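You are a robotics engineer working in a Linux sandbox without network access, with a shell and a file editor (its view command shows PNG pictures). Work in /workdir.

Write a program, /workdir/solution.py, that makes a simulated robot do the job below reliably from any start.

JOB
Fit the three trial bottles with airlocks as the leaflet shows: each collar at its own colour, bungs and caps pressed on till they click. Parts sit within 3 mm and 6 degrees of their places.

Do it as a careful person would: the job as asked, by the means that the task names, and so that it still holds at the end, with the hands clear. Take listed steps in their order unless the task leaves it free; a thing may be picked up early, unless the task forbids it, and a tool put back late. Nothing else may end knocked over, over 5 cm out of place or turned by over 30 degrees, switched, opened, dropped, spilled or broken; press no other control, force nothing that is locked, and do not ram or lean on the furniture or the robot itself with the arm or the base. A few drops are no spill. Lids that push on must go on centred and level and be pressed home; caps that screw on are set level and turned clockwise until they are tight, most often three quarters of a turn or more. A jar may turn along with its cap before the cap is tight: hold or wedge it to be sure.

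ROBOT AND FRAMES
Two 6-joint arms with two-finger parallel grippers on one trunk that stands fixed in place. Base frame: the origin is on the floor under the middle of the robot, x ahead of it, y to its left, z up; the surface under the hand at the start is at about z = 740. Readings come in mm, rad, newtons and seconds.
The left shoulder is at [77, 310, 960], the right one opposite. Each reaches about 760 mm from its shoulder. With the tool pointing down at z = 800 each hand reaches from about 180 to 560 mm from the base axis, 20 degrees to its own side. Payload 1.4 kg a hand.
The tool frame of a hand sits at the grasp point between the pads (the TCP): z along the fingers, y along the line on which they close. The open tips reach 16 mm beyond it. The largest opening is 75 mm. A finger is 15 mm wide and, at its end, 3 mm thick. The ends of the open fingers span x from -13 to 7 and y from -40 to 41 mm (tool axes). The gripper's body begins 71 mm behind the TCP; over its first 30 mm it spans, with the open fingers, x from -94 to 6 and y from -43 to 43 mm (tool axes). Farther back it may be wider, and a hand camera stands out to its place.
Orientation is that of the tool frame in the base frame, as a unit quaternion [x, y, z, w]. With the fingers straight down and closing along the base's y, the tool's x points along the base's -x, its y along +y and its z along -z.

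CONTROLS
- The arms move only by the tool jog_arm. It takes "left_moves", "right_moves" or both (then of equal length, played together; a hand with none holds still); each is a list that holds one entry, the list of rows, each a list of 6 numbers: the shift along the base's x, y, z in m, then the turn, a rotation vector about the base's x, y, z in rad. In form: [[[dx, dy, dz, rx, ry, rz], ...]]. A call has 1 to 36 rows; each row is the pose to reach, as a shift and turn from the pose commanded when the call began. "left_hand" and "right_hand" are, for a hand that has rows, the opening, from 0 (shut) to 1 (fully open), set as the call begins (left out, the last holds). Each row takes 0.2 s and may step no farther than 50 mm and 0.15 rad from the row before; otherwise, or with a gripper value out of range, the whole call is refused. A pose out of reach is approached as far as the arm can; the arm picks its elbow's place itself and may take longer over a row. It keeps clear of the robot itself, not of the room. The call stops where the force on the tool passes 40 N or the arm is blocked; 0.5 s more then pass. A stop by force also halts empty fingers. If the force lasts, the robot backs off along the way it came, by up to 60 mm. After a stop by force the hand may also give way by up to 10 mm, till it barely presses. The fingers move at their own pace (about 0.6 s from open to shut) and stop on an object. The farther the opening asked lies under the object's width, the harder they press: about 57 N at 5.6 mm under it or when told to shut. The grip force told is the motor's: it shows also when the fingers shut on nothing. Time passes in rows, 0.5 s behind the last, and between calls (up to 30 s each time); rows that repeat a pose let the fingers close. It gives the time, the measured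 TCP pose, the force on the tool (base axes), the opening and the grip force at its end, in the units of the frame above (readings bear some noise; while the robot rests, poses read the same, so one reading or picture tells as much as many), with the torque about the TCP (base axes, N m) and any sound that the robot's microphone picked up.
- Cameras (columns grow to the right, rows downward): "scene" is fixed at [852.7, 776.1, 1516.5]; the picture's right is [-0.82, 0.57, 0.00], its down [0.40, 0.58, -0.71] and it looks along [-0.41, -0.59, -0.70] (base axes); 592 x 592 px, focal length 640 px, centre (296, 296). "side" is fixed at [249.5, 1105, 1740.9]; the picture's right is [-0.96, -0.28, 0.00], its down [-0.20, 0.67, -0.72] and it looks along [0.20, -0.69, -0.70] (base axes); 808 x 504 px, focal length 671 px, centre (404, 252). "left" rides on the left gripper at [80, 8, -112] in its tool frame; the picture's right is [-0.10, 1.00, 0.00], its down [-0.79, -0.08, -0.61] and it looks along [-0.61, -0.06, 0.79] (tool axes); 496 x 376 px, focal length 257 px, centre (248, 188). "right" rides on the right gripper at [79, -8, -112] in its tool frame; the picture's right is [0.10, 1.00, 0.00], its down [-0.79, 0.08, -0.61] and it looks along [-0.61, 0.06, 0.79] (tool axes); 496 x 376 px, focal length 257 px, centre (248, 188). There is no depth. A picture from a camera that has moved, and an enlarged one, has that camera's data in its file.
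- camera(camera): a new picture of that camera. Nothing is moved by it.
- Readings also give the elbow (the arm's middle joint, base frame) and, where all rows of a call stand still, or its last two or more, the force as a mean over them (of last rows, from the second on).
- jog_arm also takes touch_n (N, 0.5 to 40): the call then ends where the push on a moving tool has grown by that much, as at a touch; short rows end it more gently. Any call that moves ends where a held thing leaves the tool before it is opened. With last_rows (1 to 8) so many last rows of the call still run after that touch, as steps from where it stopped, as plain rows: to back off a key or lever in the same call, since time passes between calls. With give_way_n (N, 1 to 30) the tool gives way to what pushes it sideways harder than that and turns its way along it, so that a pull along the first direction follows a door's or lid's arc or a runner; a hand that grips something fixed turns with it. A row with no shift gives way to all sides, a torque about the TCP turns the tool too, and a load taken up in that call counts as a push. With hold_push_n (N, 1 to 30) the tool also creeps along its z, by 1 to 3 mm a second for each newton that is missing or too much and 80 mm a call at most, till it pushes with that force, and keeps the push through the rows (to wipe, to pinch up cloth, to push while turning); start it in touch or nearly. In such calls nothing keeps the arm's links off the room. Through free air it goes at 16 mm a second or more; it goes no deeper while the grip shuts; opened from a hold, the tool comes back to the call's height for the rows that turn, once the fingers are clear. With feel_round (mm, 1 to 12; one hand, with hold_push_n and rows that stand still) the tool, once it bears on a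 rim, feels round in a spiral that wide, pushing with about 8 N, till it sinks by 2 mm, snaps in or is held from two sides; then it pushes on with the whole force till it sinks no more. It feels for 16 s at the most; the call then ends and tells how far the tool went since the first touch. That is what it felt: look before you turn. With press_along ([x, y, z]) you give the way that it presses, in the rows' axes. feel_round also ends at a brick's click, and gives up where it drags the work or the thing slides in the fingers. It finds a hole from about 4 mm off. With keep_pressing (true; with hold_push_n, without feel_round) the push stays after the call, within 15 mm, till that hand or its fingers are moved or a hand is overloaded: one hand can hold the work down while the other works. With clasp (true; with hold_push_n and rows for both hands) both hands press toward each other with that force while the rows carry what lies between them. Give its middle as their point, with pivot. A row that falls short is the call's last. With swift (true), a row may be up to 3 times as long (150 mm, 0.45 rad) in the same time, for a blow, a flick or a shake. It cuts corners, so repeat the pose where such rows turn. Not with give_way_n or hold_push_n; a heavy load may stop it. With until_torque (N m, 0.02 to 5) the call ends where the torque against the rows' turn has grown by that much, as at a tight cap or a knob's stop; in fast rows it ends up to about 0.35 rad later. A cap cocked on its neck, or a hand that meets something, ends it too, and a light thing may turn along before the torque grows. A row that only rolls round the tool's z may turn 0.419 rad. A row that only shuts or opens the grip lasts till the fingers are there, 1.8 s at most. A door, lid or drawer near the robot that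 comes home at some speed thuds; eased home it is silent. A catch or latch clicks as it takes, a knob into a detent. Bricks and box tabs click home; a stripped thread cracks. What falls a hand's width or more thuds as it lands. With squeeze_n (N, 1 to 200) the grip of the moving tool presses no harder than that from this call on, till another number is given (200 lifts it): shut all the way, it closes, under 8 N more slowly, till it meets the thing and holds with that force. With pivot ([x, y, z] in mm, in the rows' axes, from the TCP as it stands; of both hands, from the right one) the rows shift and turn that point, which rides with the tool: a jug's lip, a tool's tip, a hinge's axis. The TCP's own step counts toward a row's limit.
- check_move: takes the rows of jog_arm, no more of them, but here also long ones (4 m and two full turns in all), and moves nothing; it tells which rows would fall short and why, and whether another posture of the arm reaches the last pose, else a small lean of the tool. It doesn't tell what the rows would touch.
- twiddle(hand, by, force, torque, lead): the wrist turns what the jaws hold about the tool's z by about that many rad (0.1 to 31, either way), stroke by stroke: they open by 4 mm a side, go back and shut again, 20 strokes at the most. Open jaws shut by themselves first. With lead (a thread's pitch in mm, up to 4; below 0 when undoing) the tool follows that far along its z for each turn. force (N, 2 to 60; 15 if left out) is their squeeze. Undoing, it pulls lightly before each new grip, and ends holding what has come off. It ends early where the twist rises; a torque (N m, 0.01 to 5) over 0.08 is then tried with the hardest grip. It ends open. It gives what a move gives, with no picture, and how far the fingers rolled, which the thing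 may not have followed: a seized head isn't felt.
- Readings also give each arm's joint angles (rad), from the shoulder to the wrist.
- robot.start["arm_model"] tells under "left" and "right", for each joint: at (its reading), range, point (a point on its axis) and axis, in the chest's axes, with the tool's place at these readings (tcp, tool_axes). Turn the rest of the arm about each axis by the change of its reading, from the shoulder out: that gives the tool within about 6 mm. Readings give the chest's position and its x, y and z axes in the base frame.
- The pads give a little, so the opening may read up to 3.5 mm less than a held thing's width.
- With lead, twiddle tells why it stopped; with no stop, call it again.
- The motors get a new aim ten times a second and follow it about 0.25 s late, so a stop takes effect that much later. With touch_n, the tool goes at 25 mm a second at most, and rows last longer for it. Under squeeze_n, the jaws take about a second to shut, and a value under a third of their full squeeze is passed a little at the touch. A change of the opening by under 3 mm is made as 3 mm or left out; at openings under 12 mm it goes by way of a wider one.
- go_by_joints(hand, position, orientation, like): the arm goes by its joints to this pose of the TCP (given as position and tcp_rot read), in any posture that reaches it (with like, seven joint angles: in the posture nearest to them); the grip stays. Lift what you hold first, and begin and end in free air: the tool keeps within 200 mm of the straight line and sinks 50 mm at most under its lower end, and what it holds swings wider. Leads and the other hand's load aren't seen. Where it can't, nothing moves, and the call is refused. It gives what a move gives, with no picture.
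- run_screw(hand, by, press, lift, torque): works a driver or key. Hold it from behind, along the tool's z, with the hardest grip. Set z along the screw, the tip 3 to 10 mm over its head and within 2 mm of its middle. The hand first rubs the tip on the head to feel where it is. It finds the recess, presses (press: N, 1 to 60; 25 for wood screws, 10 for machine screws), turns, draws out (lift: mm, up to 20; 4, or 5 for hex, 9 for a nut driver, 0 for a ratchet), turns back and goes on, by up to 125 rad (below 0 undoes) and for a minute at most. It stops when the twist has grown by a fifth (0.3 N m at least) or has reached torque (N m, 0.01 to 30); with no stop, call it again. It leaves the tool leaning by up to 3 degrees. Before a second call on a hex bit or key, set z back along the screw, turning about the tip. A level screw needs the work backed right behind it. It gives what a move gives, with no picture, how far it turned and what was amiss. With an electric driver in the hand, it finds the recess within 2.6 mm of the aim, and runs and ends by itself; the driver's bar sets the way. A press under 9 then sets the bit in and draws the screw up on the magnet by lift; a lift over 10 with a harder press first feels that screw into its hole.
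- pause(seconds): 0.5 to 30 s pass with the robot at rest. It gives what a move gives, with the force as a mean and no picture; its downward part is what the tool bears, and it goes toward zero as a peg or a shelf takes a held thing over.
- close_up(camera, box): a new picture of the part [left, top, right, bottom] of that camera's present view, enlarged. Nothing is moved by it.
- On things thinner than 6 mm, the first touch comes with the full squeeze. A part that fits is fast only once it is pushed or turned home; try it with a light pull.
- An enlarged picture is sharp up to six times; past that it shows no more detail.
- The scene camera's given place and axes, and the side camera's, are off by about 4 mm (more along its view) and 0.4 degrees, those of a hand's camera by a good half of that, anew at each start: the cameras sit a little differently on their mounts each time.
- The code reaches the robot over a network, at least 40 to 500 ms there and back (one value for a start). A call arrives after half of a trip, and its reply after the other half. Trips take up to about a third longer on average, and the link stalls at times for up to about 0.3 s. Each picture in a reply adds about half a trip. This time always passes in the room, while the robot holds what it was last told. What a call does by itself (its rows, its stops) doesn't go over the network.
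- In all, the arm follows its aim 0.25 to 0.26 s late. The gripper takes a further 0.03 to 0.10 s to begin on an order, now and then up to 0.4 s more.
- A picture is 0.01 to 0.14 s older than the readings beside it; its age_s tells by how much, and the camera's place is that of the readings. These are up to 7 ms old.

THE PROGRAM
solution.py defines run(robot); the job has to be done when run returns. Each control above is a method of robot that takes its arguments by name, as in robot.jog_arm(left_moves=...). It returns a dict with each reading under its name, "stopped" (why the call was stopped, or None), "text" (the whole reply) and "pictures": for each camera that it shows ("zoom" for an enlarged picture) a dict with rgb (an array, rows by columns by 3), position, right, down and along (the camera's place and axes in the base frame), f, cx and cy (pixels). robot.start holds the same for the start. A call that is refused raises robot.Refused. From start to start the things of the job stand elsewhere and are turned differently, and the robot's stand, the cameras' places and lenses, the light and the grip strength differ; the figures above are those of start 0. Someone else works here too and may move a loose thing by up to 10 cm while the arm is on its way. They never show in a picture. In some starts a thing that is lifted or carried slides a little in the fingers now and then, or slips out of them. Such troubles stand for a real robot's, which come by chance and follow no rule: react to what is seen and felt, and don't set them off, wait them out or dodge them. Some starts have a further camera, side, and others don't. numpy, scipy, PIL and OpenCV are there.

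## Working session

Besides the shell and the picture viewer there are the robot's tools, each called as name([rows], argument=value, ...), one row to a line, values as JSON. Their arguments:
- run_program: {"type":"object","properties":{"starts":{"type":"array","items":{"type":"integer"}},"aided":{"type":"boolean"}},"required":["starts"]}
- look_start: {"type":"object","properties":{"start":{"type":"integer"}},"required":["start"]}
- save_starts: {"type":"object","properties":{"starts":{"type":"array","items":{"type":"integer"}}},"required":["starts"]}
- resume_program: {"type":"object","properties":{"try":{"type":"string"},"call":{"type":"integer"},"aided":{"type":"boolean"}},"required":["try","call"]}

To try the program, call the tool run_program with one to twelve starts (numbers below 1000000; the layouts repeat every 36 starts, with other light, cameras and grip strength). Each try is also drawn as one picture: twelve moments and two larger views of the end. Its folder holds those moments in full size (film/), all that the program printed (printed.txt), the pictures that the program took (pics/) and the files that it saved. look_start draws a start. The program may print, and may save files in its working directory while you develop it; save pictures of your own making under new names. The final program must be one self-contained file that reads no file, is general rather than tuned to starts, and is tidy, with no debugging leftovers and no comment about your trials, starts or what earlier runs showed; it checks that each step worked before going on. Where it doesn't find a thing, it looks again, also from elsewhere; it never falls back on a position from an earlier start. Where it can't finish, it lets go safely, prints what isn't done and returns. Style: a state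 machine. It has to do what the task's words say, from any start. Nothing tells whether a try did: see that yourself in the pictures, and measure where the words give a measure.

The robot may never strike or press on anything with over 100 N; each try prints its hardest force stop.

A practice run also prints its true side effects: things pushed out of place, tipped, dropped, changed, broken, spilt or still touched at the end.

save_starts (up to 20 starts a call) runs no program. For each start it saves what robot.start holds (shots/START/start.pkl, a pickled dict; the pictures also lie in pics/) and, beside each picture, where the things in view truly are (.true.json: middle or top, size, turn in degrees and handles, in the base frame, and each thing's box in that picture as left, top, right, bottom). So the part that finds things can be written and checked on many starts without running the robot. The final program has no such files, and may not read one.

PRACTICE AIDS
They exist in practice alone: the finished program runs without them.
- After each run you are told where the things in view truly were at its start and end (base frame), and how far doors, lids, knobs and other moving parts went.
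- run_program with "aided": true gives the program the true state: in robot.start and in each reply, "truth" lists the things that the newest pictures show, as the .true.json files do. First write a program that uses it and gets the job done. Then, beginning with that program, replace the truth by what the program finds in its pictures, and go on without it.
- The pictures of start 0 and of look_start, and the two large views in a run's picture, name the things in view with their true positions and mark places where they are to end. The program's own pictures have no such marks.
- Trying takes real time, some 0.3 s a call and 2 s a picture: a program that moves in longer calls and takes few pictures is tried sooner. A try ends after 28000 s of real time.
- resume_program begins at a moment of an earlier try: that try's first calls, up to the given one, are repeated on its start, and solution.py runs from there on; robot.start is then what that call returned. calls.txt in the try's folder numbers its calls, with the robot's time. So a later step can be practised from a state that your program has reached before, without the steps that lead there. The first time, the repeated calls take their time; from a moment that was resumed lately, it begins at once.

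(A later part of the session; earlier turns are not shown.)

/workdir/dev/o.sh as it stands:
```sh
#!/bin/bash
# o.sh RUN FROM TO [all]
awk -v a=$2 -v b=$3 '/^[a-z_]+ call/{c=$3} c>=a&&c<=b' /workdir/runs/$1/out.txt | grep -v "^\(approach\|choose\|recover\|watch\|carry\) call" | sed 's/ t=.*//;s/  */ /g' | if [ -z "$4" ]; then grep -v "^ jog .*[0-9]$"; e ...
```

```bash
cd /workdir; cat src/75_looking.py src/60_planning.py; sed -n 1,132p src/20_shapes.py
```

```text
# ---------------------------------------------------------------------------------------------
# Close looks at the work in hand
# ---------------------------------------------------------------------------------------------

OFFSETS = np.linspace(-9, 9, 21)


def pinched(part):
    """A part in the tool's frame, centred and set straight as flat fingers do it."""
    across = part.axis[1]
    lean = np.cross(part.axis, np.sign(across) * EY if abs(across) > 0.8 else unit(part.axis * [1, 0, 1]))
    return part.at(nudge(part.pose, np.r_[-part.place[1] * EY, lean]))


def as_seen(arm):
    """The held part where it is now, flattened as much as the fingers' opening shows."""
    load = arm.load()
    if load.kind == "bung" and abs(arm.held.axis[1]) < 0.5:
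        load.shape = Squashed(BUNG, arm.held.pose[1, :3], np.clip((arm.width + 0.7) / (2 * BUNG.radius), 0.5, 1))
    return load


def in_fingers(arm, shifts, turn_about_y):
    """A prior on a held part: it may slide between the fingers and turn about their line."""
    return leeway((shifts, 0.4, shifts), np.array([0.7 * DEG, turn_about_y, 0.7 * DEG]), arm.pose())


def regard(arm, view, others=(), margin=0.0):
    """Find how the held part sits in the fingers; True if it has slid, which has to fit better by a margin."""
    load, tool = as_seen(arm), arm.pose()
    pivot, towards = tool @ shift(10 * UP), unit(view.eye - load.place)
    guesses = [load.at(shift(nearer * towards) @ pivot @ turn(EY, angle) @ inverse(pivot) @ load.pose)
               for angle in np.array([0, -7, 7, -15, 15, -26, 26]) * DEG for nearer in (0, -4, 4)]
    coarse = view.around(load.place, load.shape.bound + 25, 45 / load.shape.bound)
    guesses = sorted((coarse.slide(guess, 9, others) for guess in guesses), key=lambda guess: -guess.score)[:3]
    guesses = [load] + [load.at(tool @ pinched(guess.at(inverse(tool) @ guess.pose)).pose) for guess in guesses]
    seen = max((fit(guess, in_fingers(arm, 3, 6 * DEG), [view], (2, 1.5, 1, 1, 0.7, 0.5), others)
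                for guess in guesses), key=merit)
    kept = fit(load, in_fingers(arm, 0.7, 1.5 * DEG), [view], (1, 0.7, 0.5), others)
    slid = merit(seen) > merit(kept) + margin
    if slid:
        arm.held = arm.held.at(inverse(tool) @ seen.thing.pose)
    return slid


def sight_loose(rig, arm, thing, lenience):
    """A loose part as it truly lies. A small difference is put down to the arm's error."""
    others = solid(other for other in rig.bench.things() if other is not thing)
    seen = look_closely(thing, rig.views(arm, thing.corners, 22), others, thing.place[2] + arm.trim[2])
    if merit(seen) * lenience < PARTS[thing.kind].there:
        raise Lost(thing, "is not where it was")
    found = grounded(seen.thing, others)
    moved = (found.place - thing.place) * [1, 1, 0]
    if norm(moved) < 10:
        found = found.at(shift(-moved) @ found.pose)
    arm.trim = arm.trim + found.place - seen.thing.place
    return Thing(found.kind, found.shape, found.pose)


def footing(bench, job):
    """A job's base in one with all that stays put round it, and the things that may hide them."""
    base = bench.base(*job)
    firm = [thing for (kind, colour), thing in bench.fitted.items()
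            if colour == job[1] and kind not in (job[0], "bell")] or [base]
    others = [thing for thing in (bench.stand, *bench.fitted.values())
              if thing not in firm and thing is not bench.fitted.get(job)]
    return as_one(firm, base), others


def as_one(things, lead):
    """Things joined into one, with the kind and pose of the leading one."""
    return Thing(lead.kind, Stack([thing.at(inverse(lead.pose) @ thing.pose) for thing in things]), lead.pose)


def shifted(way, *things):
    return [thing.at(shift(way) @ thing.pose) for thing in things]


def fit_on_base(starts, prior, views):
    """The best Fits of a part and its base together, from starts of (part, base, *others)."""
    return max((fit_together([part, base], [prior, leeway(2.5, 0.7 * DEG)], views, (2, 1.5, 1, 0.7, 0.5), others)
                for part, base, *others in starts), key=lambda fits: fits[0].match + fits[1].match)


def views_of_seat(rig, arm, job, part):
    """Views of a part, its seat and the bottle's shoulder."""
    return rig.views(arm, np.vstack([part.corners, part.at(rig.bench.seat(*job)).corners,
                                     circle_points(rig.bench.seat("bottle", job[1])[:3, 3] + 10 * UP, 26, 9)[0]]), 9)


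def sight_base(rig, arm, job):
    """Fit the held part and its base together, and trim the arm by it; returns the seat's pose."""
    base, others = footing(rig.bench, job)
    views = views_of_seat(rig, arm, job, arm.load())
    arm.held = pinched(arm.held)
    loads, starts = [as_seen(arm)], []
    if regard(arm, views[0], others + [base], 0.07):
        loads.append(as_seen(arm))
    for load in loads:
        way = best_offset(load, base, grid(OFFSETS, OFFSETS, OFFSETS), 3 if arm.trim.any() else 5, views, others)
        sight = unit(load.place - views[0].eye)
        nearer = 0.5 * (way @ sight) * sight
        starts.append(shifted(-nearer, load) + shifted(way - nearer, base, *others))
        if norm(way) > 1:
            starts.append([load, base, *others])
    load, base = fit_on_base(starts, in_fingers(arm, 1.5, 3 * DEG), views)
    arm.held = arm.held.at(inverse(arm.pose()) @ load.thing.pose)
    if job[0] == "bell" and mouth_sign(load.thing, views, others) < -0.15:
        arm.held = flipped(arm.held)
        raise Hitch("the bell is upside down")
    if base.match < 0.2 and base.seen > 500:
        raise Hitch(f"the {base.thing.kind} for the {job[0]} is not where it was")
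    seat = rig.bench.seat_on(base.thing.pose, job)
    error = rig.bench.seat(*job)[:3, 3] - seat[:3, 3]
    arm.trim = arm.trim + error
    return shift(error) @ seat


def sight_seated(rig, arm, job):
    """Fit a part that has been let go together with its base; returns its Fit and the seat's pose."""
    (base, others), part = footing(rig.bench, job), rig.bench.fitted[job]
    views = views_of_seat(rig, arm, job, part)
    views[0].doubt, ways = 4.0, grid(OFFSETS[4:-4], OFFSETS[4:-4], np.arange(-2, PARTS[job[0]].depth + 3))
    way, starts = best_offset(base, part, ways, 7, views, others), []
    coarse = views[0].around(part.place - 20 * UP, 90, 1.6)
    for guess in [part] + shifted(way, part) * bool(norm(way) > 1):
        starts.append(shifted(coarse.slide(as_one([guess, base], guess), 9, others).place - guess.place,
                              guess, base, *others))
    views[0].doubt = 0.05
    part, base = fit_on_base(starts, leeway(3, 4 * DEG), views)
    return part, rig.bench.seat_on(base.thing.pose, job)
# ---------------------------------------------------------------------------------------------
# Planning: viewpoints, paths, grasps and routes
# ---------------------------------------------------------------------------------------------

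JOINT_LEVERS = np.array([450, 420, 330, 230, 170, 110])
SIGHT = turn(EY, -14 * DEG)
RANDOM = np.random.default_rng(0)


def travel(start, end):
    """A measure in mm of how far the arm moves between two sets of joint angles."""
    return norm((end - start) * JOINT_LEVERS)


class Space:
    """The free space of an arm among obstacles, with its fingers as they are and what it holds."""

    def __init__(self, arm, obstacles):
        self.arm, self.obstacles, held = arm, obstacles, arm.held
        self.load = np.zeros((0, 3)) if held is None else apply(held.pose, held.shape.surface(9))

    def gaps(self, joints, enough=30.0):
        centres, radii = self.arm.balls(joints, self.arm.width)
        moving, hand = len(radii) - len(UPPER_ARM_BALLS), slice(2 * len(FINGER_BALLS) - 4, -13)
        own = norm(centres[:, hand, None] - centres[:, None, moving:]) - radii[hand, None] - radii[moving:]
        centres = np.concatenate([centres[:, :moving], apply(self.arm.pose(joints), self.load)], -2)
        radii = np.r_[radii[:moving], np.ones(len(self.load))]
        return np.minimum(clearance(centres, radii, self.obstacles, enough), own.min((1, 2)) + 5)

    def free(self, start, end, margin):
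        """Whether the straight way keeps the margin, or near a tighter end about as much as it."""
        length = travel(start, end)
        far = np.linspace(0, length, int(length / 14) + 3)
        gaps = self.gaps(start + far[:, None] / max(length, 1e-6) * (end - start))
        needed = np.minimum(gaps[0] + 0.15 * far, gaps[-1] + 0.15 * (length - far)) - 1
        return (gaps >= np.minimum(needed, margin)).all()

    def detours(self, ends, count):
        """Clear waypoints: above and behind the ends, and at random round about them."""
        poses = self.arm.pose(ends)
        raised = [shift(up * UP) @ poses @ shift(-back * UP)
                  for up, back in ((50, 0), (110, 0), (180, 0), (0, 60), (60, 60), (130, 80))]
        joints, room = self.arm.solve(np.concatenate(raised))
        mixed = ends[0] + RANDOM.uniform(-0.1, 1.1, (count, 6)) * (ends[1] - ends[0])
        mixed += RANDOM.normal([0, -0.35, 0, 0.2, 0, 0], [0.25, 0.25, 0.35, 0.35, 0.25, 0.3], (count, 6))
        joints = np.vstack([joints[room > 0], mixed[self.arm.solve(self.arm.pose(mixed))[1] > 0.03]])
        return joints[self.gaps(joints) > 22]

    def path(self, start, end, margin):
        """The corners of a short free way, or None."""
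        if self.free(start, end, margin):
            return [end]
        for count in (30, 120):
            nodes = np.vstack([start, end, self.detours(np.array([start, end]), count)])
            lengths, checked = travel(nodes[:, None], nodes) + 60, set()
            for _ in range(150):
                total, before = dijkstra(lengths, indices=1, return_predecessors=True)
                if not np.isfinite(total[0]):
                    break
                way = [0]
                while way[-1] != 1:
                    way.append(before[way[-1]])
                for a, b in zip(way, way[1:]):
                    if (a, b) not in checked and not self.free(nodes[a], nodes[b], margin):
                        lengths[a, b] = lengths[b, a] = np.inf
                        break
                    checked.add((a, b))
                else:
                    return list(nodes[way[1:]])
        return None

    def viewpoints(self, points, distances, slants, past=12.0):
        """Clear postures that have these points before the camera: joints, share shown, slant.

        What stands within `past` of a point isn't counted as hiding it.
        """
        headings, rolls = np.arange(16) * np.pi / 8, np.arange(12) * np.pi / 6
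        distance, slant, heading, roll = np.reshape(np.meshgrid(distances, slants, headings, rolls), (4, -1))
        sights = (leaning(points.mean(0), heading, np.pi - slant) @ turn(UP, roll)
                  @ shift(-distance[:, None] * UP))
        joints, room = self.arm.solve(sights @ inverse(shift(self.arm.mount[:3, 3]) @ SIGHT))
        usable = np.flatnonzero(room > 0.05)
        usable = usable[self.gaps(joints[usable]) > 22]
        cameras = self.arm.pose(joints[usable]) @ self.arm.mount
        local = apply(inverse(cameras), points)
        across, down = np.moveaxis(local[..., :2] / local[..., 2:], -1, 0)
        shown = (abs(across) < 0.93) & (abs(down) < 0.7) & (local[..., 2] > 0)
        shown &= (down < -0.15) | (abs(across) > 0.5 + 0.6 * down)
        rays = cameras[:, None, :3, 3] - points
        rays = points + past * unit(rays) + np.linspace(0, 0.6, 16)[:, None, None, None] * rays
        solid = [thing for thing in self.obstacles if thing.kind not in ("unknown", "table")]
        shown &= (clearance(rays[..., None, :], 0, solid, 1.0) > 0).all(0)
        return joints[usable], shown.mean(1), slant[usable]
# ---------------------------------------------------------------------------------------------
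# The shapes of the parts, the furniture and the robot
# ---------------------------------------------------------------------------------------------

TABLE_TOP = 740.0
WELLS = {"red": np.array([-84.0, 4, 15]), "yellow": np.array([0.0, 4, 15]),
         "green": np.array([84.0, 4, 15])}
LABELS = {colour: well - [0, 37.8, 0] for colour, well in WELLS.items()}


def stand_markings(step):
    return ([circle_points(well, 26.95, step) for well in WELLS.values()]
            + [rectangle_points(label, 28.15, 7.65, step) for label in LABELS.values()])


STAND = box((-128, 128), (-44, 44), (-15, 15), stand_markings)

BOTTLE = Lathe([(0, 0), (24, 0), (25.9, 2.3), (25.9, 71), (24.8, 76), (21.1, 79.1), (14.1, 80.2),
                (14.05, 94.4), (14.8, 95.1), (14.9, 98.9), (14.1, 100), (11.65, 100),
                (11.1, 98.9), (11, 80), (0, 80)])
COLLAR = Lathe([(15.6, 0), (21, 0), (21, 10.1), (20.2, 11), (16.75, 11), (15.55, 9.75)])
BUNG = Lathe([(4.75, 0), (9.1, 0), (10.65, 2.5), (10.7, 14), (16.2, 14), (17, 14.8), (17, 24),
              (16, 25), (6.3, 25), (4.8, 23.4)])
BODY = Lathe([(0, 0), (3.2, 0), (4.5, 1.6), (4.5, 21.2), (15.35, 21.2), (15.6, 22.2), (15.6, 62), (15.1, 63), (14, 63),
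              (14, 23.5), (6.1, 23.5), (6.1, 50), (4.7, 51.9), (0, 51.9)], translucent=True, crease=40 * DEG)
BELL = Lathe([(7.5, 0), (10.35, 0), (10.4, 24.3), (9.5, 25.5), (0, 25.5), (0, 23.5), (7.5, 23.5)])
CAP = Lathe([(16.5, 0), (19, 0), (18.95, 9.85), (18, 11), (0, 11), (0, 9), (16.5, 9)])


@dataclass
class Part:
    """A kind of part: how it looks and lies, where it is gripped, and how it is fitted."""
    shape: Lathe
    colour: str
    area: float          # of its colour in a picture, in square mm
    tilts: tuple         # at which it may be found, in degrees
    sure: float          # the edge match from which on it counts as found
    there: float         # the same for a close look at where it should be
    bands: tuple         # to grip: (radius, from height, to height, heights of the grip, depths)
    base: str            # the part that it is fitted to
    rise: float          # of its middle over that part's
    depth: float         # from first entering to its seat
    rests: tuple = (0,)  # tilts at which it can be put down
    aim: float = 1.2     # how exactly it has to be held over its seat
    drop: float = 0.0    # the way that it falls into its seat
    near: float = 4.5    # how near to that it has to be to be let go
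    clicks: bool = False
    fine: bool = True    # whether fitting it takes the other hand's camera too
    squeeze: float = 10  # in N, for carrying it


FLAT = ((4, 7), (7, 10, 12, 13.5, 15))
PARTS = {
    "bottle": Part(BOTTLE, "amber", 2500, (0, 72, 92), 0.4, 0.27,
                   ((25.9, 3, 71, (20, 38, 50, 62), (0,)), (14.9, 94, 100, (95,), (4, 9))),
                   "stand", 30, 20, rests=(0, 90), fine=False, squeeze=30),
    **{f"{colour} collar": Part(COLLAR, colour, 600, (0, 25), 0.45, 0.45, ((21, 0, 10.5, *FLAT),),
                                "bottle", 35.5, 20, fine=False) for colour in WELLS},
    "bung": Part(BUNG, "white", 300, (0, 62, 90, 180), 0.47, 0.42, ((17, 14.5, 24.5, (19.5,), (3, 7, 10, 13)),),
                 "bottle", 50, 12.5, rests=(0, 62, 90), near=6, clicks=True),
    "body": Part(BODY, "clear", 1100, (0, 65, 90, 180), 0.28, 0.24,
                 ((15.9, 21, 63, (26, 40, 53), (3, 10)), (4.5, 2, 20, (7,), (9, 13))),
                 "bung", 22.3, 21.7, rests=(90,), near=7),
    "bell": Part(BELL, "white", 300, (0, 90, 180), 0.47, 0.42, ((10.4, 0, 24.5, (8, 14, 20, 22.5), (7, 11, 13.5)),),
                 "body", 10.1, 34.2, rests=(0, 90), drop=22, near=4),
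    "cap": Part(CAP, "blue", 1000, (0, 25, 180), 0.45, 0.45, ((19, 0, 10.5, *FLAT),),
                "body", 28.9, 8.1, rests=(0, 90), aim=0.8, clicks=True)}
LEAFLET_STEPS = [[(f"{colour} collar" if name == "collar" else name, colour) for colour in WELLS]
                 for name in ("bottle", "collar", "bung", "body", "bell", "cap")]

LEFT_BOARD, RIGHT_BOARD = box((-125, 125), (-120, 120), (-5, 5)), box((-125, 125), (-110, 110), (-5, 5))
RACK = box((-25, 25), (-100, 100), (-15, 15))
RACK_ON_BOARD = shift([75, 0, 20])

LEAFLET_FACE = shift(2 * UP) @ turn(EY, -60 * DEG)


def leaflet_markings(step):
    lines = ([[(x, -203, 0), (x, 203, 0)] for x in (96, 184, 271)]
             + [[(8, y, 0), (271, y, 0)] for y in (-68, 68)])
    panel = rectangle_points(np.array([46, -137, 0]), 21, 62, step)
    return [line_points(*apply(LEAFLET_FACE, line), step) for line in lines] + [
        (apply(LEAFLET_FACE, panel[0]), panel[1] @ LEAFLET_FACE[:3, :3].T)]


LEAFLET = Block([corner for y in (-210, 210) for corner in (
    *apply(LEAFLET_FACE, [(0, y, 0), (297, y, 0)]), (0, y, 0), (150, y, 0))], leaflet_markings)

# The other kit's things, with their middles as seen from the foot of its orange ring.
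OTHER_KIT = [(Lathe([(0, 0), (21, 0), (21, 14), (28, 26), (28, 50), (0, 50)]), (-86, 0, 25)),
             (Lathe([(18, 0), (29, 0), (29, 14), (18, 14)]), (0, 0, 7)),
             (Lathe([(0, 0), (42, 0), (42, 70), (28, 88), (28, 100), (0, 100)], True), (100, -10, 50)),
             (Lathe([(0, 0), (21, 0), (21, 32), (0, 32)]), (190, 5, 16)),
             (Lathe([(0, 0), (30, 0), (30, 6), (9, 6), (9, 20), (0, 20)]), (279, -5, 10)),
             (box((-210, 210), (-200, 200), (0, 1)), (80, 245, 0)), (LEAFLET, (325, 255, 0))]

# A finger's outline in the tool's frame, as (x, z, thickness): its tip, then its root.
FINGER = ([(-7, 16, 2.7), (6.5, 16, 2.7), (-22, -2, 6), (-30, -12, 7.5), (6.5, -12, 7.5)],
          [(-30, -12, 7.5), (6.5, -12, 7.5), (-62, -38, 19), (-95, -55, 26), (6.5, -55, 26)])
FINGER_BLOCKS = {side: [Block([(x, side * y, z) for x, z, thick in piece for y in (0, thick)])
                        for piece in FINGER] for side in (-1, 1)}
OPEN_FINGERS = Wire([[(x, side * y, z) for x, y, z in chain] for side in (-1, 1) for chain in (
    [(6.4, 40.1, 12.05), (6.4, 44.35, -11.95), (6.4, 59.4, -47.95)],
    [(-9.3, 37.5, 10.05), (-20.5, 37.5, -3.95), (-31.6, 37.5, -21.95)],
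    [(6.4, 38.2, 13.65), (6.4, 39.3, 13.65)])])
FINGER_BALLS = np.array([(x, radius, z, radius) for z, radius, xs in (
    (14.5, 1.5, (-6, -0.5, 4.7)), (10, 2, (-10, -3, 4.5)), (4, 2.6, (-14, -5, 4)),
    (-4, 3.4, (-20, -8.5, 3)), (-14, 4.8, (-28, -13, 1.5)), (-26, 7.2, (-38, -19, -0.5)),
    (-40, 10.5, (-52, -28, -4)), (-54, 13, (-84, -58, -32, -6))) for x in xs])
HAND_BALLS = np.array([(x, y, -73, 18) for x in (-82, -57, -32, -7) for y in (-29, 0, 29)]
                      + [(-44, 0, z, 33) for z in (-105, -135, -165)]
                      + [(x, 0, -122, 12) for x in (5, 28, 51)], float)
CAMERA_BALL = np.array([86, 8, -122, 21.0])
WRIST_BALLS = np.array([(-45, 0, 0, 36), (-78, 0, 0, 36), (-40, 0, -45, 36), (0, 0, -74, 46)], float)
FOREARM_BALLS = np.array([(-60 * min(z / 60, 1), 0, z, 45) for z in (0, 50, 100, 150, 200)], float)
UPPER_ARM_BALLS = np.array([(0, 0, z, 50) for z in (0, 66, 132, 198)], float)
OPEN = 75.0


def region(kind, xs, ys, zs):
    """An upright box given by its bounds in the base frame."""
    middle = np.mean([xs, ys, zs], axis=1)
    return Thing(kind, box(*(np.array([xs, ys, zs]) - middle[:, None])), shift(middle))


TRUNK = [region("trunk", (-80, 176), (-430, 430), (818, 870)),
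         region("trunk", (-85, -5), (-40, 40), (870, 1700)),
         region("trunk", (-10, 135), (230, 370), (870, 940)),
         region("trunk", (-10, 135), (-370, -230), (870, 940))]
TABLE = region("table", (100, 1100), (-700, 1400), (700, TABLE_TOP))
UNSURVEYED = [region("unknown", (150, 1100), (-700, 1400), (700, 865)),
              region("unknown", (620, 1100), (-200, 1400), (700, 1150))]
```

```bash
cd /workdir/dev; cat drive.py; ./o.sh 031_start12 0 2000 | grep -v "^ \(fit\|see\|look\)" | tail -n 90 | head -150
```

```text
"""Development driver: logs, overlays and checkpoints round the Job."""
import lib,pickle,time,os,sys,json,traceback
from lib import *
np.set_printoptions(precision=1,suppress=True,linewidth=200)
U=np.array([1,1,1,57.3,57.3,57.3])
class Proxy:
    def __init__(s,robot): s.r=robot;s.start=robot.start;s.Refused=robot.Refused;s.n=0;s.last=None
    def __getattr__(s,k):
        if k.startswith('__'): raise AttributeError(k)
        def call(**kw): s.n+=1;s.last=getattr(s.r,k)(**kw);return s.last
        return call
def remake(picture,pose,doubt,screens,slack=None):
    v=View(picture,pose);v._slack=slack;v.doubt=doubt;v.screens=screens;return v
class Pk(pickle.Pickler):
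    def reducer_override(s,o):
        if isinstance(o,View): return remake,(dict(rgb=o.rgb,f=o.focal,cx=o.centre[0],cy=o.centre[1]),o.pose,o.doubt,o.screens,getattr(o,'_slack',None))
        return NotImplemented
    def persistent_id(s,o):
        if isinstance(o,Proxy): return 'robot'
        if isinstance(o,type) and o.__name__=='Refused': return 'refused'
        if o is UNSURVEYED: return 'UNSURVEYED'
        if isinstance(o,(Lathe,Block)): return next((k for k,v in vars(lib).items() if v is o),None)
def unpickle(f,robot=None):
    class Up(pickle.Unpickler):
        def persistent_load(s,k): return robot if k=='robot' else getattr(robot,'Refused',KeyError) if k=='refused' else getattr(lib,k)
    return Up(open(f,'rb')).load()
def slacked(v,u):
    if not isinstance(getattr(v,'_slack',None),tuple): return u
    m,sl=v._slack;o=u-v.project(m);return u+sl[:2]*v.scale(m)+sl[2]*o+sl[3]*o[::-1]*[-1,1]
def overlay(name,things,views,others=()):
    ims=[]
    for v in views:
        im=v.rgb.copy()
        for i,t in enumerate(things):
            for u in v.outline(t,t.shape.step*1.3,list(others)+[x for x in things if x is not t])[1]:
                u=slacked(v,u);cv2.circle(im,(int(u[0]),int(u[1])),1,[(0,255,0),(255,0,255),(0,255,255)][i%3],-1)
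        ims.append(cv2.resize(im,None,fx=376/im.shape[0],fy=376/im.shape[0],interpolation=cv2.INTER_AREA))
    if ims: cv2.imwrite(name,np.hstack(ims)[...,::-1])
_ee=lib.edge_equations
def _ee2(thing,view,middle,slack,reach,others): view._slack=(middle,slack);return _ee(thing,view,middle,slack,reach,others)
lib.edge_equations=_ee2
def run(robot):
    out=open('out.txt','w');R=Proxy(robot);os.makedirs('ov',exist_ok=True);os.makedirs('ck',exist_ok=True)
    def P(*a): print(*a,file=out,flush=True)
    lib.print=lambda *a:(P('##',*a),print(*a))
    cfg=json.load(open('/workdir/tmp/cfg.json')) if os.path.exists('/workdir/tmp/cfg.json') else {}
    if robot.start['clock']>1:
        job,name,R.n=unpickle(cfg['resume'],R);state=getattr(job,name);exec(cfg.get('patch',''))
    else: job=Job(R);state=job.calibrate
    cur=[''];JL=[]
    jog=Arm.jog
    def jog2(a,path,**kw):
        q0,a0=a.joints,a.aim
        try: return jog(a,path,**kw)
        finally:
            JL.append((R.n,cur[0],sys._getframe(1).f_code.co_name,a.name,q0,a0,np.array(path),a.joints))
            t=a.reply['text'];extra=[l for l in t.split('\n') if not l.startswith(('left_','right_','clock','chest','left joints','right joints','stops so far'))]
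            if extra or cur[0] in cfg.get('verbose',[]):
                P('    jog',R.n,a.name[0],a.pose()[:3,3],'lag',twist_between(a.pose(),a.pose(path[-1]))[:3],'F',np.array(a.reply[a.name+'_force']),'w',a.width,a.reply[a.name+'_grip_force'],*extra)
    Arm.jog=jog2
    rg=lib.regard
    def rg2(a,view,others=(),margin=0):
        h=a.held;res=rg(a,view,others,margin)
        if cur[0]=='carry' or norm(twist_between(h.pose,a.held.pose)*U)>3: P('    regard',R.n,h.kind,'d',twist_between(h.pose,a.held.pose)*U)
        if cur[0]=='carry': overlay('ov/%04d_regard.jpg'%R.n,[lib.as_seen(a)],[view])
        return res
    lib.regard=rg2
    def true_near(kind,p):
        T=[t for t in (R.last or {}).get('truth',[]) or [] if t['name'].endswith(kind)]
        if T:
            t=min(T,key=lambda t:norm(t['centre']-p))
            if norm(t['centre']-p)<35: return t
    def log_fit(things,F,views,others):
        nm='%04d_%s_%s'%(R.n,cur[0],F[0].thing.kind.split()[-1]);overlay('ov/%s.jpg'%nm,[f.thing for f in F],views,others)
        T=[true_near(f.thing.kind,f.thing.place) for f in F]
        Pk(open('ov/%s.pkl'%nm,'wb')).dump((things,F,views,others));pickle.dump(T,open('ov/%s.tru'%nm,'wb'))
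        if len(F)==1: more=['d',twist_between(things[0].pose,F[0].thing.pose)*U]
        else:
            seat=job.bench.seat_on(F[1].thing.pose,job.job);rel=F[0].thing.place-seat[:3,3]
            more=['rel',rel,'%.1fdeg'%(angle_between(F[0].thing.axis,F[1].thing.axis)/DEG),'base',F[1].thing.place-job.bench.base(*job.job).place]
            if all(T): more+=['ERR',(F[0].thing.place-F[1].thing.place)-(np.array(T[0]['centre'])-T[1]['centre']),'tilt',T[0].get('tilt')]
        P('    fit',R.n,'v%d'%len(views),*['%s m%.2f/%d'%(f.thing.kind,merit(f),f.seen) for f in F],*more)
    fb=lib.fit_on_base
    def fb2(starts,prior,views):
        F=fb(starts,prior,views);log_fit(starts[0][:2],F,views,starts[0][2:]);return F
    lib.fit_on_base=fb2
    lc=lib.look_closely
    def lc2(thing,views,others,level):
        f=lc(thing,views,others,level);log_fit([thing],[f],views,others);return f
    lib.look_closely=lc2
    st0=Job.step
    def step2(j,state):
        def guarded():
            try: return state()
            except (ValueError,cv2.error): P(traceback.format_exc());print(traceback.format_exc());raise
        return st0(j,guarded)
    Job.step=step2
    fp=lib.find_parts
    def fp2(w,V,known,b,hints=()):
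        if len(V)>15 and not os.path.exists('data.pkl'):
            pickle.dump(([('scene' if v.size[0]==592 else 'hand',v.picture,v.pose,v.screens[4:]) for v in V],job.bench.stand.pose,{a.name:(a.errors,a.sightings,a.mount) for a in job.rig.arms},job.rig.scene.errors),open('data.pkl','wb'))
        r=fp(w,V,known,b,hints);P('    found',len(V),'; '.join('%s %s t%d %.2f'%(t.kind,t.place.round().astype(int),angle_between(t.axis,UP)/DEG,t.score) for t in r));return r
    lib.find_parts=fp2
    t0=time.time()
    while state is not None:
        cur[0]=state.__name__;n0=R.n
        if cur[0] in('choose','align','insert','recover','carry','press','check','survey'): Pk(open('ck/%04d_%s.pkl'%(R.n,cur[0]),'wb')).dump((job,cur[0],R.n))
        P('%s call %d t=%.0f real=%.0f cpu=%.0f'%(cur[0],R.n,max(a.reply['clock'] for a in job.rig.arms),time.time()-t0,time.process_time()))
        state=job.step(state);r=job.route
        if cur[0] in('choose','approach') and r is not None and state is not None and state.__name__!='recover':
            P('    route %s %s t%d %s cost %.1f slant %d tilt %d back %d trim %s ->'%(r.thing.kind,r.thing.place,angle_between(r.thing.axis,UP)/DEG,r.arm.name,r.cost,angle_between(-r.tool[:3,2],r.thing.axis)/DEG,angle_between(-r.tool[:3,2],UP)/DEG,r.back,r.arm.trim),r.job or r.rest[:3,2:].T.ravel())
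        if cfg.get('until') and len(job.bench.fitted)>=cfg['until'] and state is not None and state.__name__=='choose': state=job.finish
    pickle.dump(JL,open('jogs.pkl','wb'))
    P('END fitted',len(job.bench.fitted),'hitches',job.hitches,'real=%.0f cpu=%.0f'%(time.time()-t0,time.process_time()))
def zoom(things,v,others=(),half=42,k=5.,at=None,dots=True):
    at=things[0].place if at is None else at
    s=v.scale(at);c=slacked(v,v.project(at));up=unit(v.project(at+UP)-v.project(at));A=np.array([[-up[1],up[0]],-up])
    g=np.stack(np.meshgrid(*[np.arange(-half,half,1/k)]*2),-1);im=sample(v.rgb,c+s*g@A).copy()
    for i,t in enumerate(things if dots else []):
        for u in v.outline(t,1.5,list(others)+[x for x in things if x is not t])[1]:
            u=slacked(v,u);p=((u-c)/s@A.T+half)*k
            cv2.circle(im,(int(p[0]),int(p[1])),1,[(0,255,0),(255,0,255),(0,255,255)][i%3],-1)
    return im[...,::-1]
 route body [707.1 -31.6 755.7] t89 right cost 33.2 slant 137 tilt 49 back 50 trim [0. 0. 0.] -> [ 0. 1. 0. 426.3 308.3 755.6]
 route body [707.1 -31.6 755.6] t90 right cost 32.1 slant 137 tilt 48 back 50 trim [ 5.2 3.1 -5.9] -> [ 0. 1. 0. 426.3 308.3 755.6]
pick call 425
## Trying again: the body is not in the grip.
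search call 430
 found 6 body [712 -25 756] t89 0.33
 route body [712.5 -25.4 755.7] t89 left cost 36.8 slant 134 tilt 48 back 49 trim [0. 0. 0.] -> [ 0.7 0.7 0. 426.3 308.3 755.6]
 route body [712.5 -25.4 755.5] t89 left cost 36.5 slant 135 tilt 47 back 49 trim [ 7.6 3. -4.1] -> [ 0.7 0.7 0. 426.3 308.3 755.6]
pick call 442
 regard 447 body d [-3.2 -0.4 4.7 0.1 6.8 0.1]
## Trying again: the body sits badly in the grip.
set_aside call 447
 regard 448 body d [-0.7 -0.3 0.5 0.2 -0.3 0.2]
put_down call 450
survey call 454
 found 31 bell [554 100 751] t87 0.70; bell [ 356 -118 753] t1 0.63; bell [476 92 753] t0 0.61; cap [340 -36 746] t0 0.67; cap [ 466 -160 746] t1 0.66; cap [459 -27 757] t4 0.76; body [436 3
 route body [435.5 323.5 771.5] t178 left cost 23.9 slant 118 tilt 62 back 58 trim [0. 0. 0.] -> [ -0.7 0.7 0. 471.3 563.3 765.6]
 route body [426.5 327.9 771.7] t179 left cost 27.3 slant 118 tilt 62 back 58 trim [-6.1 3.3 -1. ] -> [ -0.7 0.7 0. 471.3 563.3 765.6]
pick call 516
 regard 523 body d [ 0.1 -0.5 -1.7 0.3 1.1 -0.6]
put_down call 525
 route body [471.3 563.3 765.6] t90 left cost 6.4 slant 54 tilt 36 back 58 trim [0. 0. 0.] -> ('body', 'yellow')
 route body [471.3 563.3 765.4] t89 left cost 6.7 slant 54 tilt 35 back 58 trim [-1.9 1.4 3.3] -> ('body', 'yellow')
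pick call 533
 regard 538 body d [ 2.8 -1. -2. 0.5 -0.5 -0.6]
align call 541
insert call 552
 regard 560 body d [ 2.5 -0.5 -3.2 0.3 0.1 -0.3]
release call 560
check call 562
 route bell [ 356. -117.8 752.8] t1 left cost 3.8 slant 24 tilt 24 back 45 trim [0. 0. 0.] -> ('bell', 'green')
 route bell [ 356. -117.8 752.8] t0 left cost 4.5 slant 23 tilt 23 back 45 trim [ 4.3 0.1 -3.2] -> ('bell', 'green')
pick call 570
 regard 577 bell d [0. 0. 0. 0. 0. 0.]
align call 580
insert call 587
release call 591
check call 593
 route bell [475.6 92.2 752.7] t0 left cost 3.9 slant 23 tilt 24 back 45 trim [0. 0. 0.] -> ('bell', 'yellow')
 route bell [475.6 92.2 752.8] t0 left cost 4.4 slant 23 tilt 23 back 45 trim [ 3.7 -0.6 -1. ] -> ('bell', 'yellow')
pick call 601
 regard 606 bell d [-0. -0. 0.5 -0.3 0.1 0.1]
align call 609
insert call 620
release call 623
check call 625
 route bell [554.4 99.6 750.8] t87 left cost 24.8 slant 85 tilt 2 back 51 trim [0. 0. 0.] -> [ 0. 1. 0. 486.3 353.3 750.4]
 route bell [554.4 99.6 750.9] t87 left cost 25.1 slant 85 tilt 2 back 50 trim [1.7 0.4 3.8] -> [ 0. 1. 0. 486.3 353.3 750.4]
pick call 633
 regard 638 bell d [ 2. -1. -4.4 -0. 5.5 0. ]
## Trying again: the bell sits badly in the grip.
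set_aside call 638
 regard 639 bell d [ 0.4 -0. -0.5 0. -5.2 -0.2]
## Trying again: the bell sits badly in the grip.
set_aside call 639
 regard 640 bell d [-0.2 -0.1 -0. -0. 2.2 0.1]
## Trying again: the bell sits badly in the grip.
set_aside call 640
 regard 641 bell d [0. 0. 0. 0. 0. 0.]
## Trying again: the bell sits badly in the grip.
set_aside call 641
 regard 642 bell d [0. 0. 0. 0. 0. 0.]
## Trying again: the bell sits badly in the grip.
set_aside call 642
 regard 643 bell d [0. 0. 0. 0. 0. 0.]
## Trying again: the bell sits badly in the grip.
set_aside call 643
 regard 644 bell d [ 0.6 0.3 -0.7 0. -2.2 -0. ]
## Trying again: the bell sits badly in the grip.
set_aside call 644
 regard 645 bell d [-0.1 0. -0.2 0. -0. -0.1]
## Trying again: the bell sits badly in the grip.
set_aside call 645
 regard 646 bell d [-0.2 0. 0.2 -0. 2.3 0.2]
## Trying again: the bell sits badly in the grip.
set_aside call 646
 regard 647 bell d [ 0.2 0. -0.3 0. -2.3 -0.1]
## Trying again: the bell sits badly in the grip.
set_aside call 647
 regard 648 bell d [-0.5 -0.1 0.5 -0. 5.2 0.2]
## Trying again: the bell sits badly in the grip.
set_aside call 648
 regard 649 bell d [ 0.4 -0. -0.5 0. -5.2 -0.1]
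## Trying again: the bell sits badly in the grip.
finish call 649
## Not done: the bell at the red label.
## Not done: the cap at the red label.
## Not done: the cap at the yellow label.
## Not done: the cap at the green label.
END fitted 14 hitches 12 real=1509 cpu=326
```

```bash
cd /workdir/dev; ./o.sh 031_start31 0 3000 | grep -n "##" | head -40; cat ../runs/031_start31/printed.txt | tail -5; ls ../runs/031_start31
```

```text
134:## Trying again: the bung sits badly in the grip.
178:## Trying again: the body slipped out of the grip.
183:## Trying again: the body can't be gripped.
189:## Trying again: the body can't be gripped.
219:## Trying again: the hand was stopped before the body.
222:## Trying again: the body is not where it was.
331:## Trying again: the cap did not click.
335:## Trying again: the cap is not in its seat.
348:## Trying again: the body for the cap is not where it was.
363:## Trying again: the body for the cap is not where it was.
376:## Trying again: the body for the cap is not where it was.
389:## Trying again: the body for the cap is not where it was.
403:## Trying again: the body for the cap is not where it was.
407:## Trying again: regripping gets no further.
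417:## Trying again: the body for the cap is not where it was.
422:## Not done: the cap at the red label.
423:## Not done: the cap at the yellow label.
Trying again: the body for the cap is not where it was.
Trying again: regripping gets no further.
Trying again: the body for the cap is not where it was.
Not done: the cap at the red label.
Not done: the cap at the yellow label.
calls.txt
ck
data.pkl
film
film.png
jogs.pkl
out.txt
ov
pics
printed.txt
solution.py
```

```bash
cd /workdir/dev; ./o.sh 031_start31 0 3000 | sed -n '165,228p;305,350p' | cut -c1-170
```

```text
 fit 404 v3 body m0.36/1398 bung m0.53/2395 rel [-1.4 -1.2 43.6] 2.7deg base [ 1.7 -0.3 0.1] ERR [-0.6 -0.4 1.9] tilt 0
 fit 407 v2 body m0.37/1203 bung m0.45/1632 rel [ 0.5 -1.3 29.6] 1.4deg base [ 0.3 -0. -0.3] ERR [ 0.2 -1.4 0.9] tilt 3
insert call 407
 fit 410 v2 body m0.40/1122 bung m0.39/1591 rel [ 0.1 -1.9 13.4] 0.4deg base [ 0.6 0.4 -0.3] ERR [-0.3 -1.3 1.7] tilt 3
 fit 413 v2 body m0.42/1056 bung m0.34/1548 rel [ 0.4 -1.7 4.5] 1.2deg base [ 1.4 1.3 -0.7] ERR [-0.8 -0.9 0.8] tilt 2
release call 413
check call 415
 fit 417 v2 body m0.40/1142 bung m0.40/1442 rel [ 0.4 -0.7 0.3] 0.3deg base [-2.6 0.8 2. ] ERR [-0.3 -1. 0.6] tilt 0
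 route body [ 725.1 -121.4 755.7] t89 right cost 23.5 slant 134 tilt 45 back 56 trim [0. 0. 0.] -> [ 0.7 0.7 0. 402.2 156.3 755.6]
 fit 422 v2 body m0.38/739 d [-7.1 0.5 2.3 9. 0.2 -0.5]
 route body [ 725.1 -121.4 755.7] t88 right cost 24.0 slant 133 tilt 44 back 56 trim [ 7.1 -0.5 -2.3] -> [ 0.7 0.7 0. 402.2 156.3 755.6]
pick call 422
 jog 428 r [ 701.6 -121.2 799.5] lag [-2.4 -0.6 18.1] F [ 1.4 0.7 -0.7] w 0.0 46.2 stopped in row 5 (right hand): the held thing left the tool; the commanded pose is now 
## Trying again: the body slipped out of the grip.
search call 429
 found 6 body [642 -84 766] t90 0.30
 route body [ 642.2 -250.8 765.9] t89 right cost 27.8 slant 126 tilt 40 back 87 trim [0. 0. 0.] -> [ 0.7 0.7 0. 402.2 156.3 755.6]
 fit 441 v2 body m0.27/292 d [ -6.1 -1.7 -12. -1.1 7.7 -1. ]
## Trying again: the body can't be gripped.
survey call 441
 found 30 bell [ 558 -276 763] t0 0.66; bell [572 -66 763] t1 0.60; bell [457 -34 751] t92 0.56; body [ 641 -250 751] t94 0.48; cap [ 486 -202 756] t1 0.67; cap [ 512 -11
 route body [642.5 -82.5 765.8] t88 right cost 38.5 slant 88 tilt 35 back 55 trim [0. 0. 0.] -> [ -1. 0. 0. 402.2 156.3 755.6]
 fit 484 v2 body m0.61/83 d [-8.8 -0.6 -9.2 6.1 0.8 3.7]
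 fit 488 v2 body m0.49/86 d [ -10. 3. -9.1 -31.4 25.5 -171.8]
## Trying again: the body can't be gripped.
survey call 489
 found 30 cap [ 487 -205 757] t4 0.52; cap [ 513 -110 757] t4 0.47; cap [ 380 -155 748] t8 0.50; body [639 -85 767] t77 0.44; body [730 -91 756] t89 0.29; bell [ 554 -277
 route body [730.1 -90.9 755.6] t89 right cost 28.2 slant 132 tilt 46 back 56 trim [0. 0. 0.] -> [ 0.7 0.7 0. 402.2 156.3 755.6]
 fit 531 v1 body m0.32/603 d [-2.9 -1.3 1.9 -0. -0.5 -0. ]
 route body [730.1 -90.9 755.7] t88 right cost 28.1 slant 131 tilt 45 back 57 trim [ 2.9 1.3 -1.8] -> [ 0.7 0.7 0. 402.2 156.3 755.6]
pick call 531
 regard 536 body d [ 0.3 -0.5 -4.1 -0.2 1.1 -0.2]
put_down call 538
 route body [402.2 156.3 755.6] t90 left cost 6.9 slant 65 tilt 24 back 63 trim [0. 0. 0.] -> ('body', 'red')
 fit 547 v2 body m0.28/1342 d [-2.7 10.9 -4.9 -3.6 3. 1.7]
 fit 551 v2 body m0.47/1362 d [ 1.3 -2.1 1.7 3. -3.4 1.4]
 route body [399.5 167.3 755.5] t90 left cost 9.2 slant 65 tilt 25 back 58 trim [-1.3 2.1 3.1] -> ('body', 'red')
pick call 551
 regard 557 body d [-0.5 0.2 -1. -0.5 2.5 1.3]
align call 560
 fit 562 v2 body m0.45/1122 bung m0.54/1072 rel [-2.3 3.9 40.7] 2.1deg base [ 3.1 -2. 1.5] ERR [-0.6 -0.1 1. ] tilt 3
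 fit 565 v2 body m0.42/1137 bung m0.50/1256 rel [-1.3 -0.4 31.4] 0.1deg base [ 1.1 -0.3 -0.7] ERR [-1.6 -0.3 1.7] tilt 1
insert call 565
 fit 568 v2 body m0.42/1074 bung m0.54/1564 rel [-1. -0.5 11.2] 0.4deg base [-0.2 0.8 0.4] ERR [-0.1 -0.4 0.5] tilt 1
 fit 571 v2 body m0.46/908 bung m0.48/1475 rel [-0.4 -0.8 0.3] 1.8deg base [-0.8 -0.6 -0.1] ERR [ 0.5 -0.7 0.6] tilt 1
release call 571
check call 573
 fit 575 v2 body m0.45/983 bung m0.52/1491 rel [-0. -0.5 -0.1] 1.3deg base [0.9 2.2 1.7] ERR [-0.2 -0.4 0.2] tilt 0
 route body [638.6 -84.5 767.2] t77 left cost 31.7 slant 78 tilt 52 back 55 trim [0. 0. 0.] -> [ -0.7 0.7 0. 432.2 441.3 765.6]
 fit 580 v2 body m0.47/188 d [ 1.9 9.8 -12.4 -0.5 7.8 2.9]
 fit 584 v2 body m0.46/180 d [ 1.7 -3. -11.6 -0. -0.3 -0.2]
 route body [640.5 -74.7 767.4] t76 left cost 35.0 slant 80 tilt 54 back 56 trim [-1.7 3. 24.2] -> [ -0.7 0.7 0. 432.2 441.3 765.6]
pick call 584
 jog 588 l [618.4 -56.9 797.4] lag [ 4.5 10.1 -24.5] F [ 1.5 -8. 7. ] w 60.8 0.1 stopped in row 8 (left hand): the force on the tool passed its limit at 43 N (the reading
## Trying again: the hand was stopped before the body.
 route body [640.5 -74.7 767.4] t76 left cost 37.1 slant 78 tilt 54 back 55 trim [0. 0. 0.] -> [ -0.7 0.7 0. 432.2 441.3 765.6]
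 fit 593 v2 body m0.18/758 d [-12. -1.8 15.7 -1.2 8.6 1.6]
## Trying again: the body is not where it was.
search call 594
 found 6 
survey call 602
 found 30 cap [ 483 -203 757] t3 0.73; cap [ 511 -111 757] t3 0.75; cap [ 368 -151 747] t3 0.71; bell [572 -68 763] t0 0.61; body [ 415 -226 772] t1 0.38; bell [ 553 -279
 route body [ 415.2 -226.4 771.6] t1 left cost 5.0 slant 45 tilt 44 back 74 trim [0. 0. 0.] -> ('body', 'yellow')
 fit 646 v2 body m0.37/1460 d [-0.3 -1.5 1.5 -1.4 0.1 -8.8]
 fit 812 v2 cap m0.66/386 body m0.37/1703 rel [-0.2 -0.5 15.1] 0.1deg base [-0.3 1.5 -0.1]
insert call 812
 fit 815 v2 cap m0.68/425 body m0.41/1506 rel [ 1. -1.1 2.4] 1.5deg base [-0.2 -0. -0. ]
release call 815
press call 817
 fit 822 v2 cap m0.78/537 body m0.45/1619 rel [ 0. -0.2 1.4] 0.5deg base [-0.1 -0.6 -0.5]
 jog 829 l [450.8 34.7 913.4] lag [-12. 9.4 -20.1] F [-2.7 2.7 26.2] w 17.9 0.1 heard: snap
check call 830
 route cap [ 368.4 -151.3 746.9] t3 left cost 5.9 slant 36 tilt 39 back 52 trim [0. 0. 0.] -> ('cap', 'yellow')
 fit 834 v2 cap m0.87/568 d [-2.4 -0.3 -1. 3.1 -1.1 -0.7]
 fit 838 v2 cap m0.84/571 d [ 0.3 -0.1 0. -0.3 -0.1 -9.1]
 route cap [ 368.4 -151.3 745.5] t0 left cost 6.2 slant 35 tilt 35 back 52 trim [ 2.1 0.4 -0.4] -> ('cap', 'yellow')
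pick call 838
 regard 844 cap d [-0.8 0.4 -0.7 0.2 -0.6 -0.1]
align call 847
 regard 849 cap d [ 1.8 0.3 3.7 0.3 5. -0.2]
 fit 849 v2 cap m0.65/405 body m0.47/1429 rel [-0.3 2. 26.4] 5.4deg base [ 1.8 -1.5 -0.4]
 fit 852 v2 cap m0.64/434 body m0.47/1419 rel [-0.3 1.2 15.7] 0.1deg base [ 0.8 -1.2 0.1]
 fit 855 v2 cap m0.61/442 body m0.46/1431 rel [-0.6 -0.3 14.4] 0.1deg base [ 0.4 -0. 0.1]
insert call 855
 fit 858 v2 cap m0.66/436 body m0.41/1244 rel [-0.5 -0.4 2. ] 0.2deg base [ 0.4 -0.1 -0. ]
release call 858
press call 860
 fit 865 v2 cap m0.78/522 body m0.50/1220 rel [0. 0.4 1.2] 0.9deg base [0.9 1.7 0.8]
 jog 872 l [479. 94. 866.3] lag [-4. 1.2 -4.1] F [-3.5 1.5 1.6] w 17.7 0.1 heard: thud
 jog 873 l [461.9 103.1 851.8] lag [-4. 1. -2.6] F [ 2.4 -2.1 1.2] w 17.7 0.1 heard: thud, thud
## Trying again: the cap did not click.
press call 876
 fit 881 v2 cap m0.18/497 body m0.10/1381 rel [ 4.2 4.8 11.6] 0.6deg base [ 4.5 -8.2 -1.7]
 fit 885 v3 cap m0.13/791 body m0.11/2118 rel [-0.6 0.6 -0.4] 0.3deg base [ 4.7 -8. 0.4]
## Trying again: the cap is not in its seat.
search call 885
 found 6 
survey call 893
 found 30 cap [ 511 -112 757] t4 0.75
 route cap [ 511.1 -112.4 757.1] t4 right cost 6.1 slant 44 tilt 40 back 54 trim [0. 0. 0.] -> ('cap', 'yellow')
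 fit 936 v1 cap m0.80/261 d [-1.1 2.2 -1.4 1.8 -3.9 0. ]
 fit 939 v1 cap m0.81/258 d [ 1.1 -0.5 0.8 -0.2 -0.2 -9. ]
 route cap [ 511.1 -112.4 755.6] t0 right cost 9.9 slant 45 tilt 45 back 52 trim [ 0. -1.7 -0.9] -> ('cap', 'yellow')
pick call 939
 regard 944 cap d [ 0.3 -0.2 0.7 0.1 -0.1 -0.1]
align call 947
 fit 949 v2 cap m0.64/385 body m0.10/1444 rel [-4.4 8.4 16.7] 1.0deg base [ 7.5 -6.9 7.5]
## Trying again: the body for the cap is not where it was.
set_aside call 949
 regard 951 cap d [ 1. -0.3 -2.5 -0.1 0.3 0.1]
```

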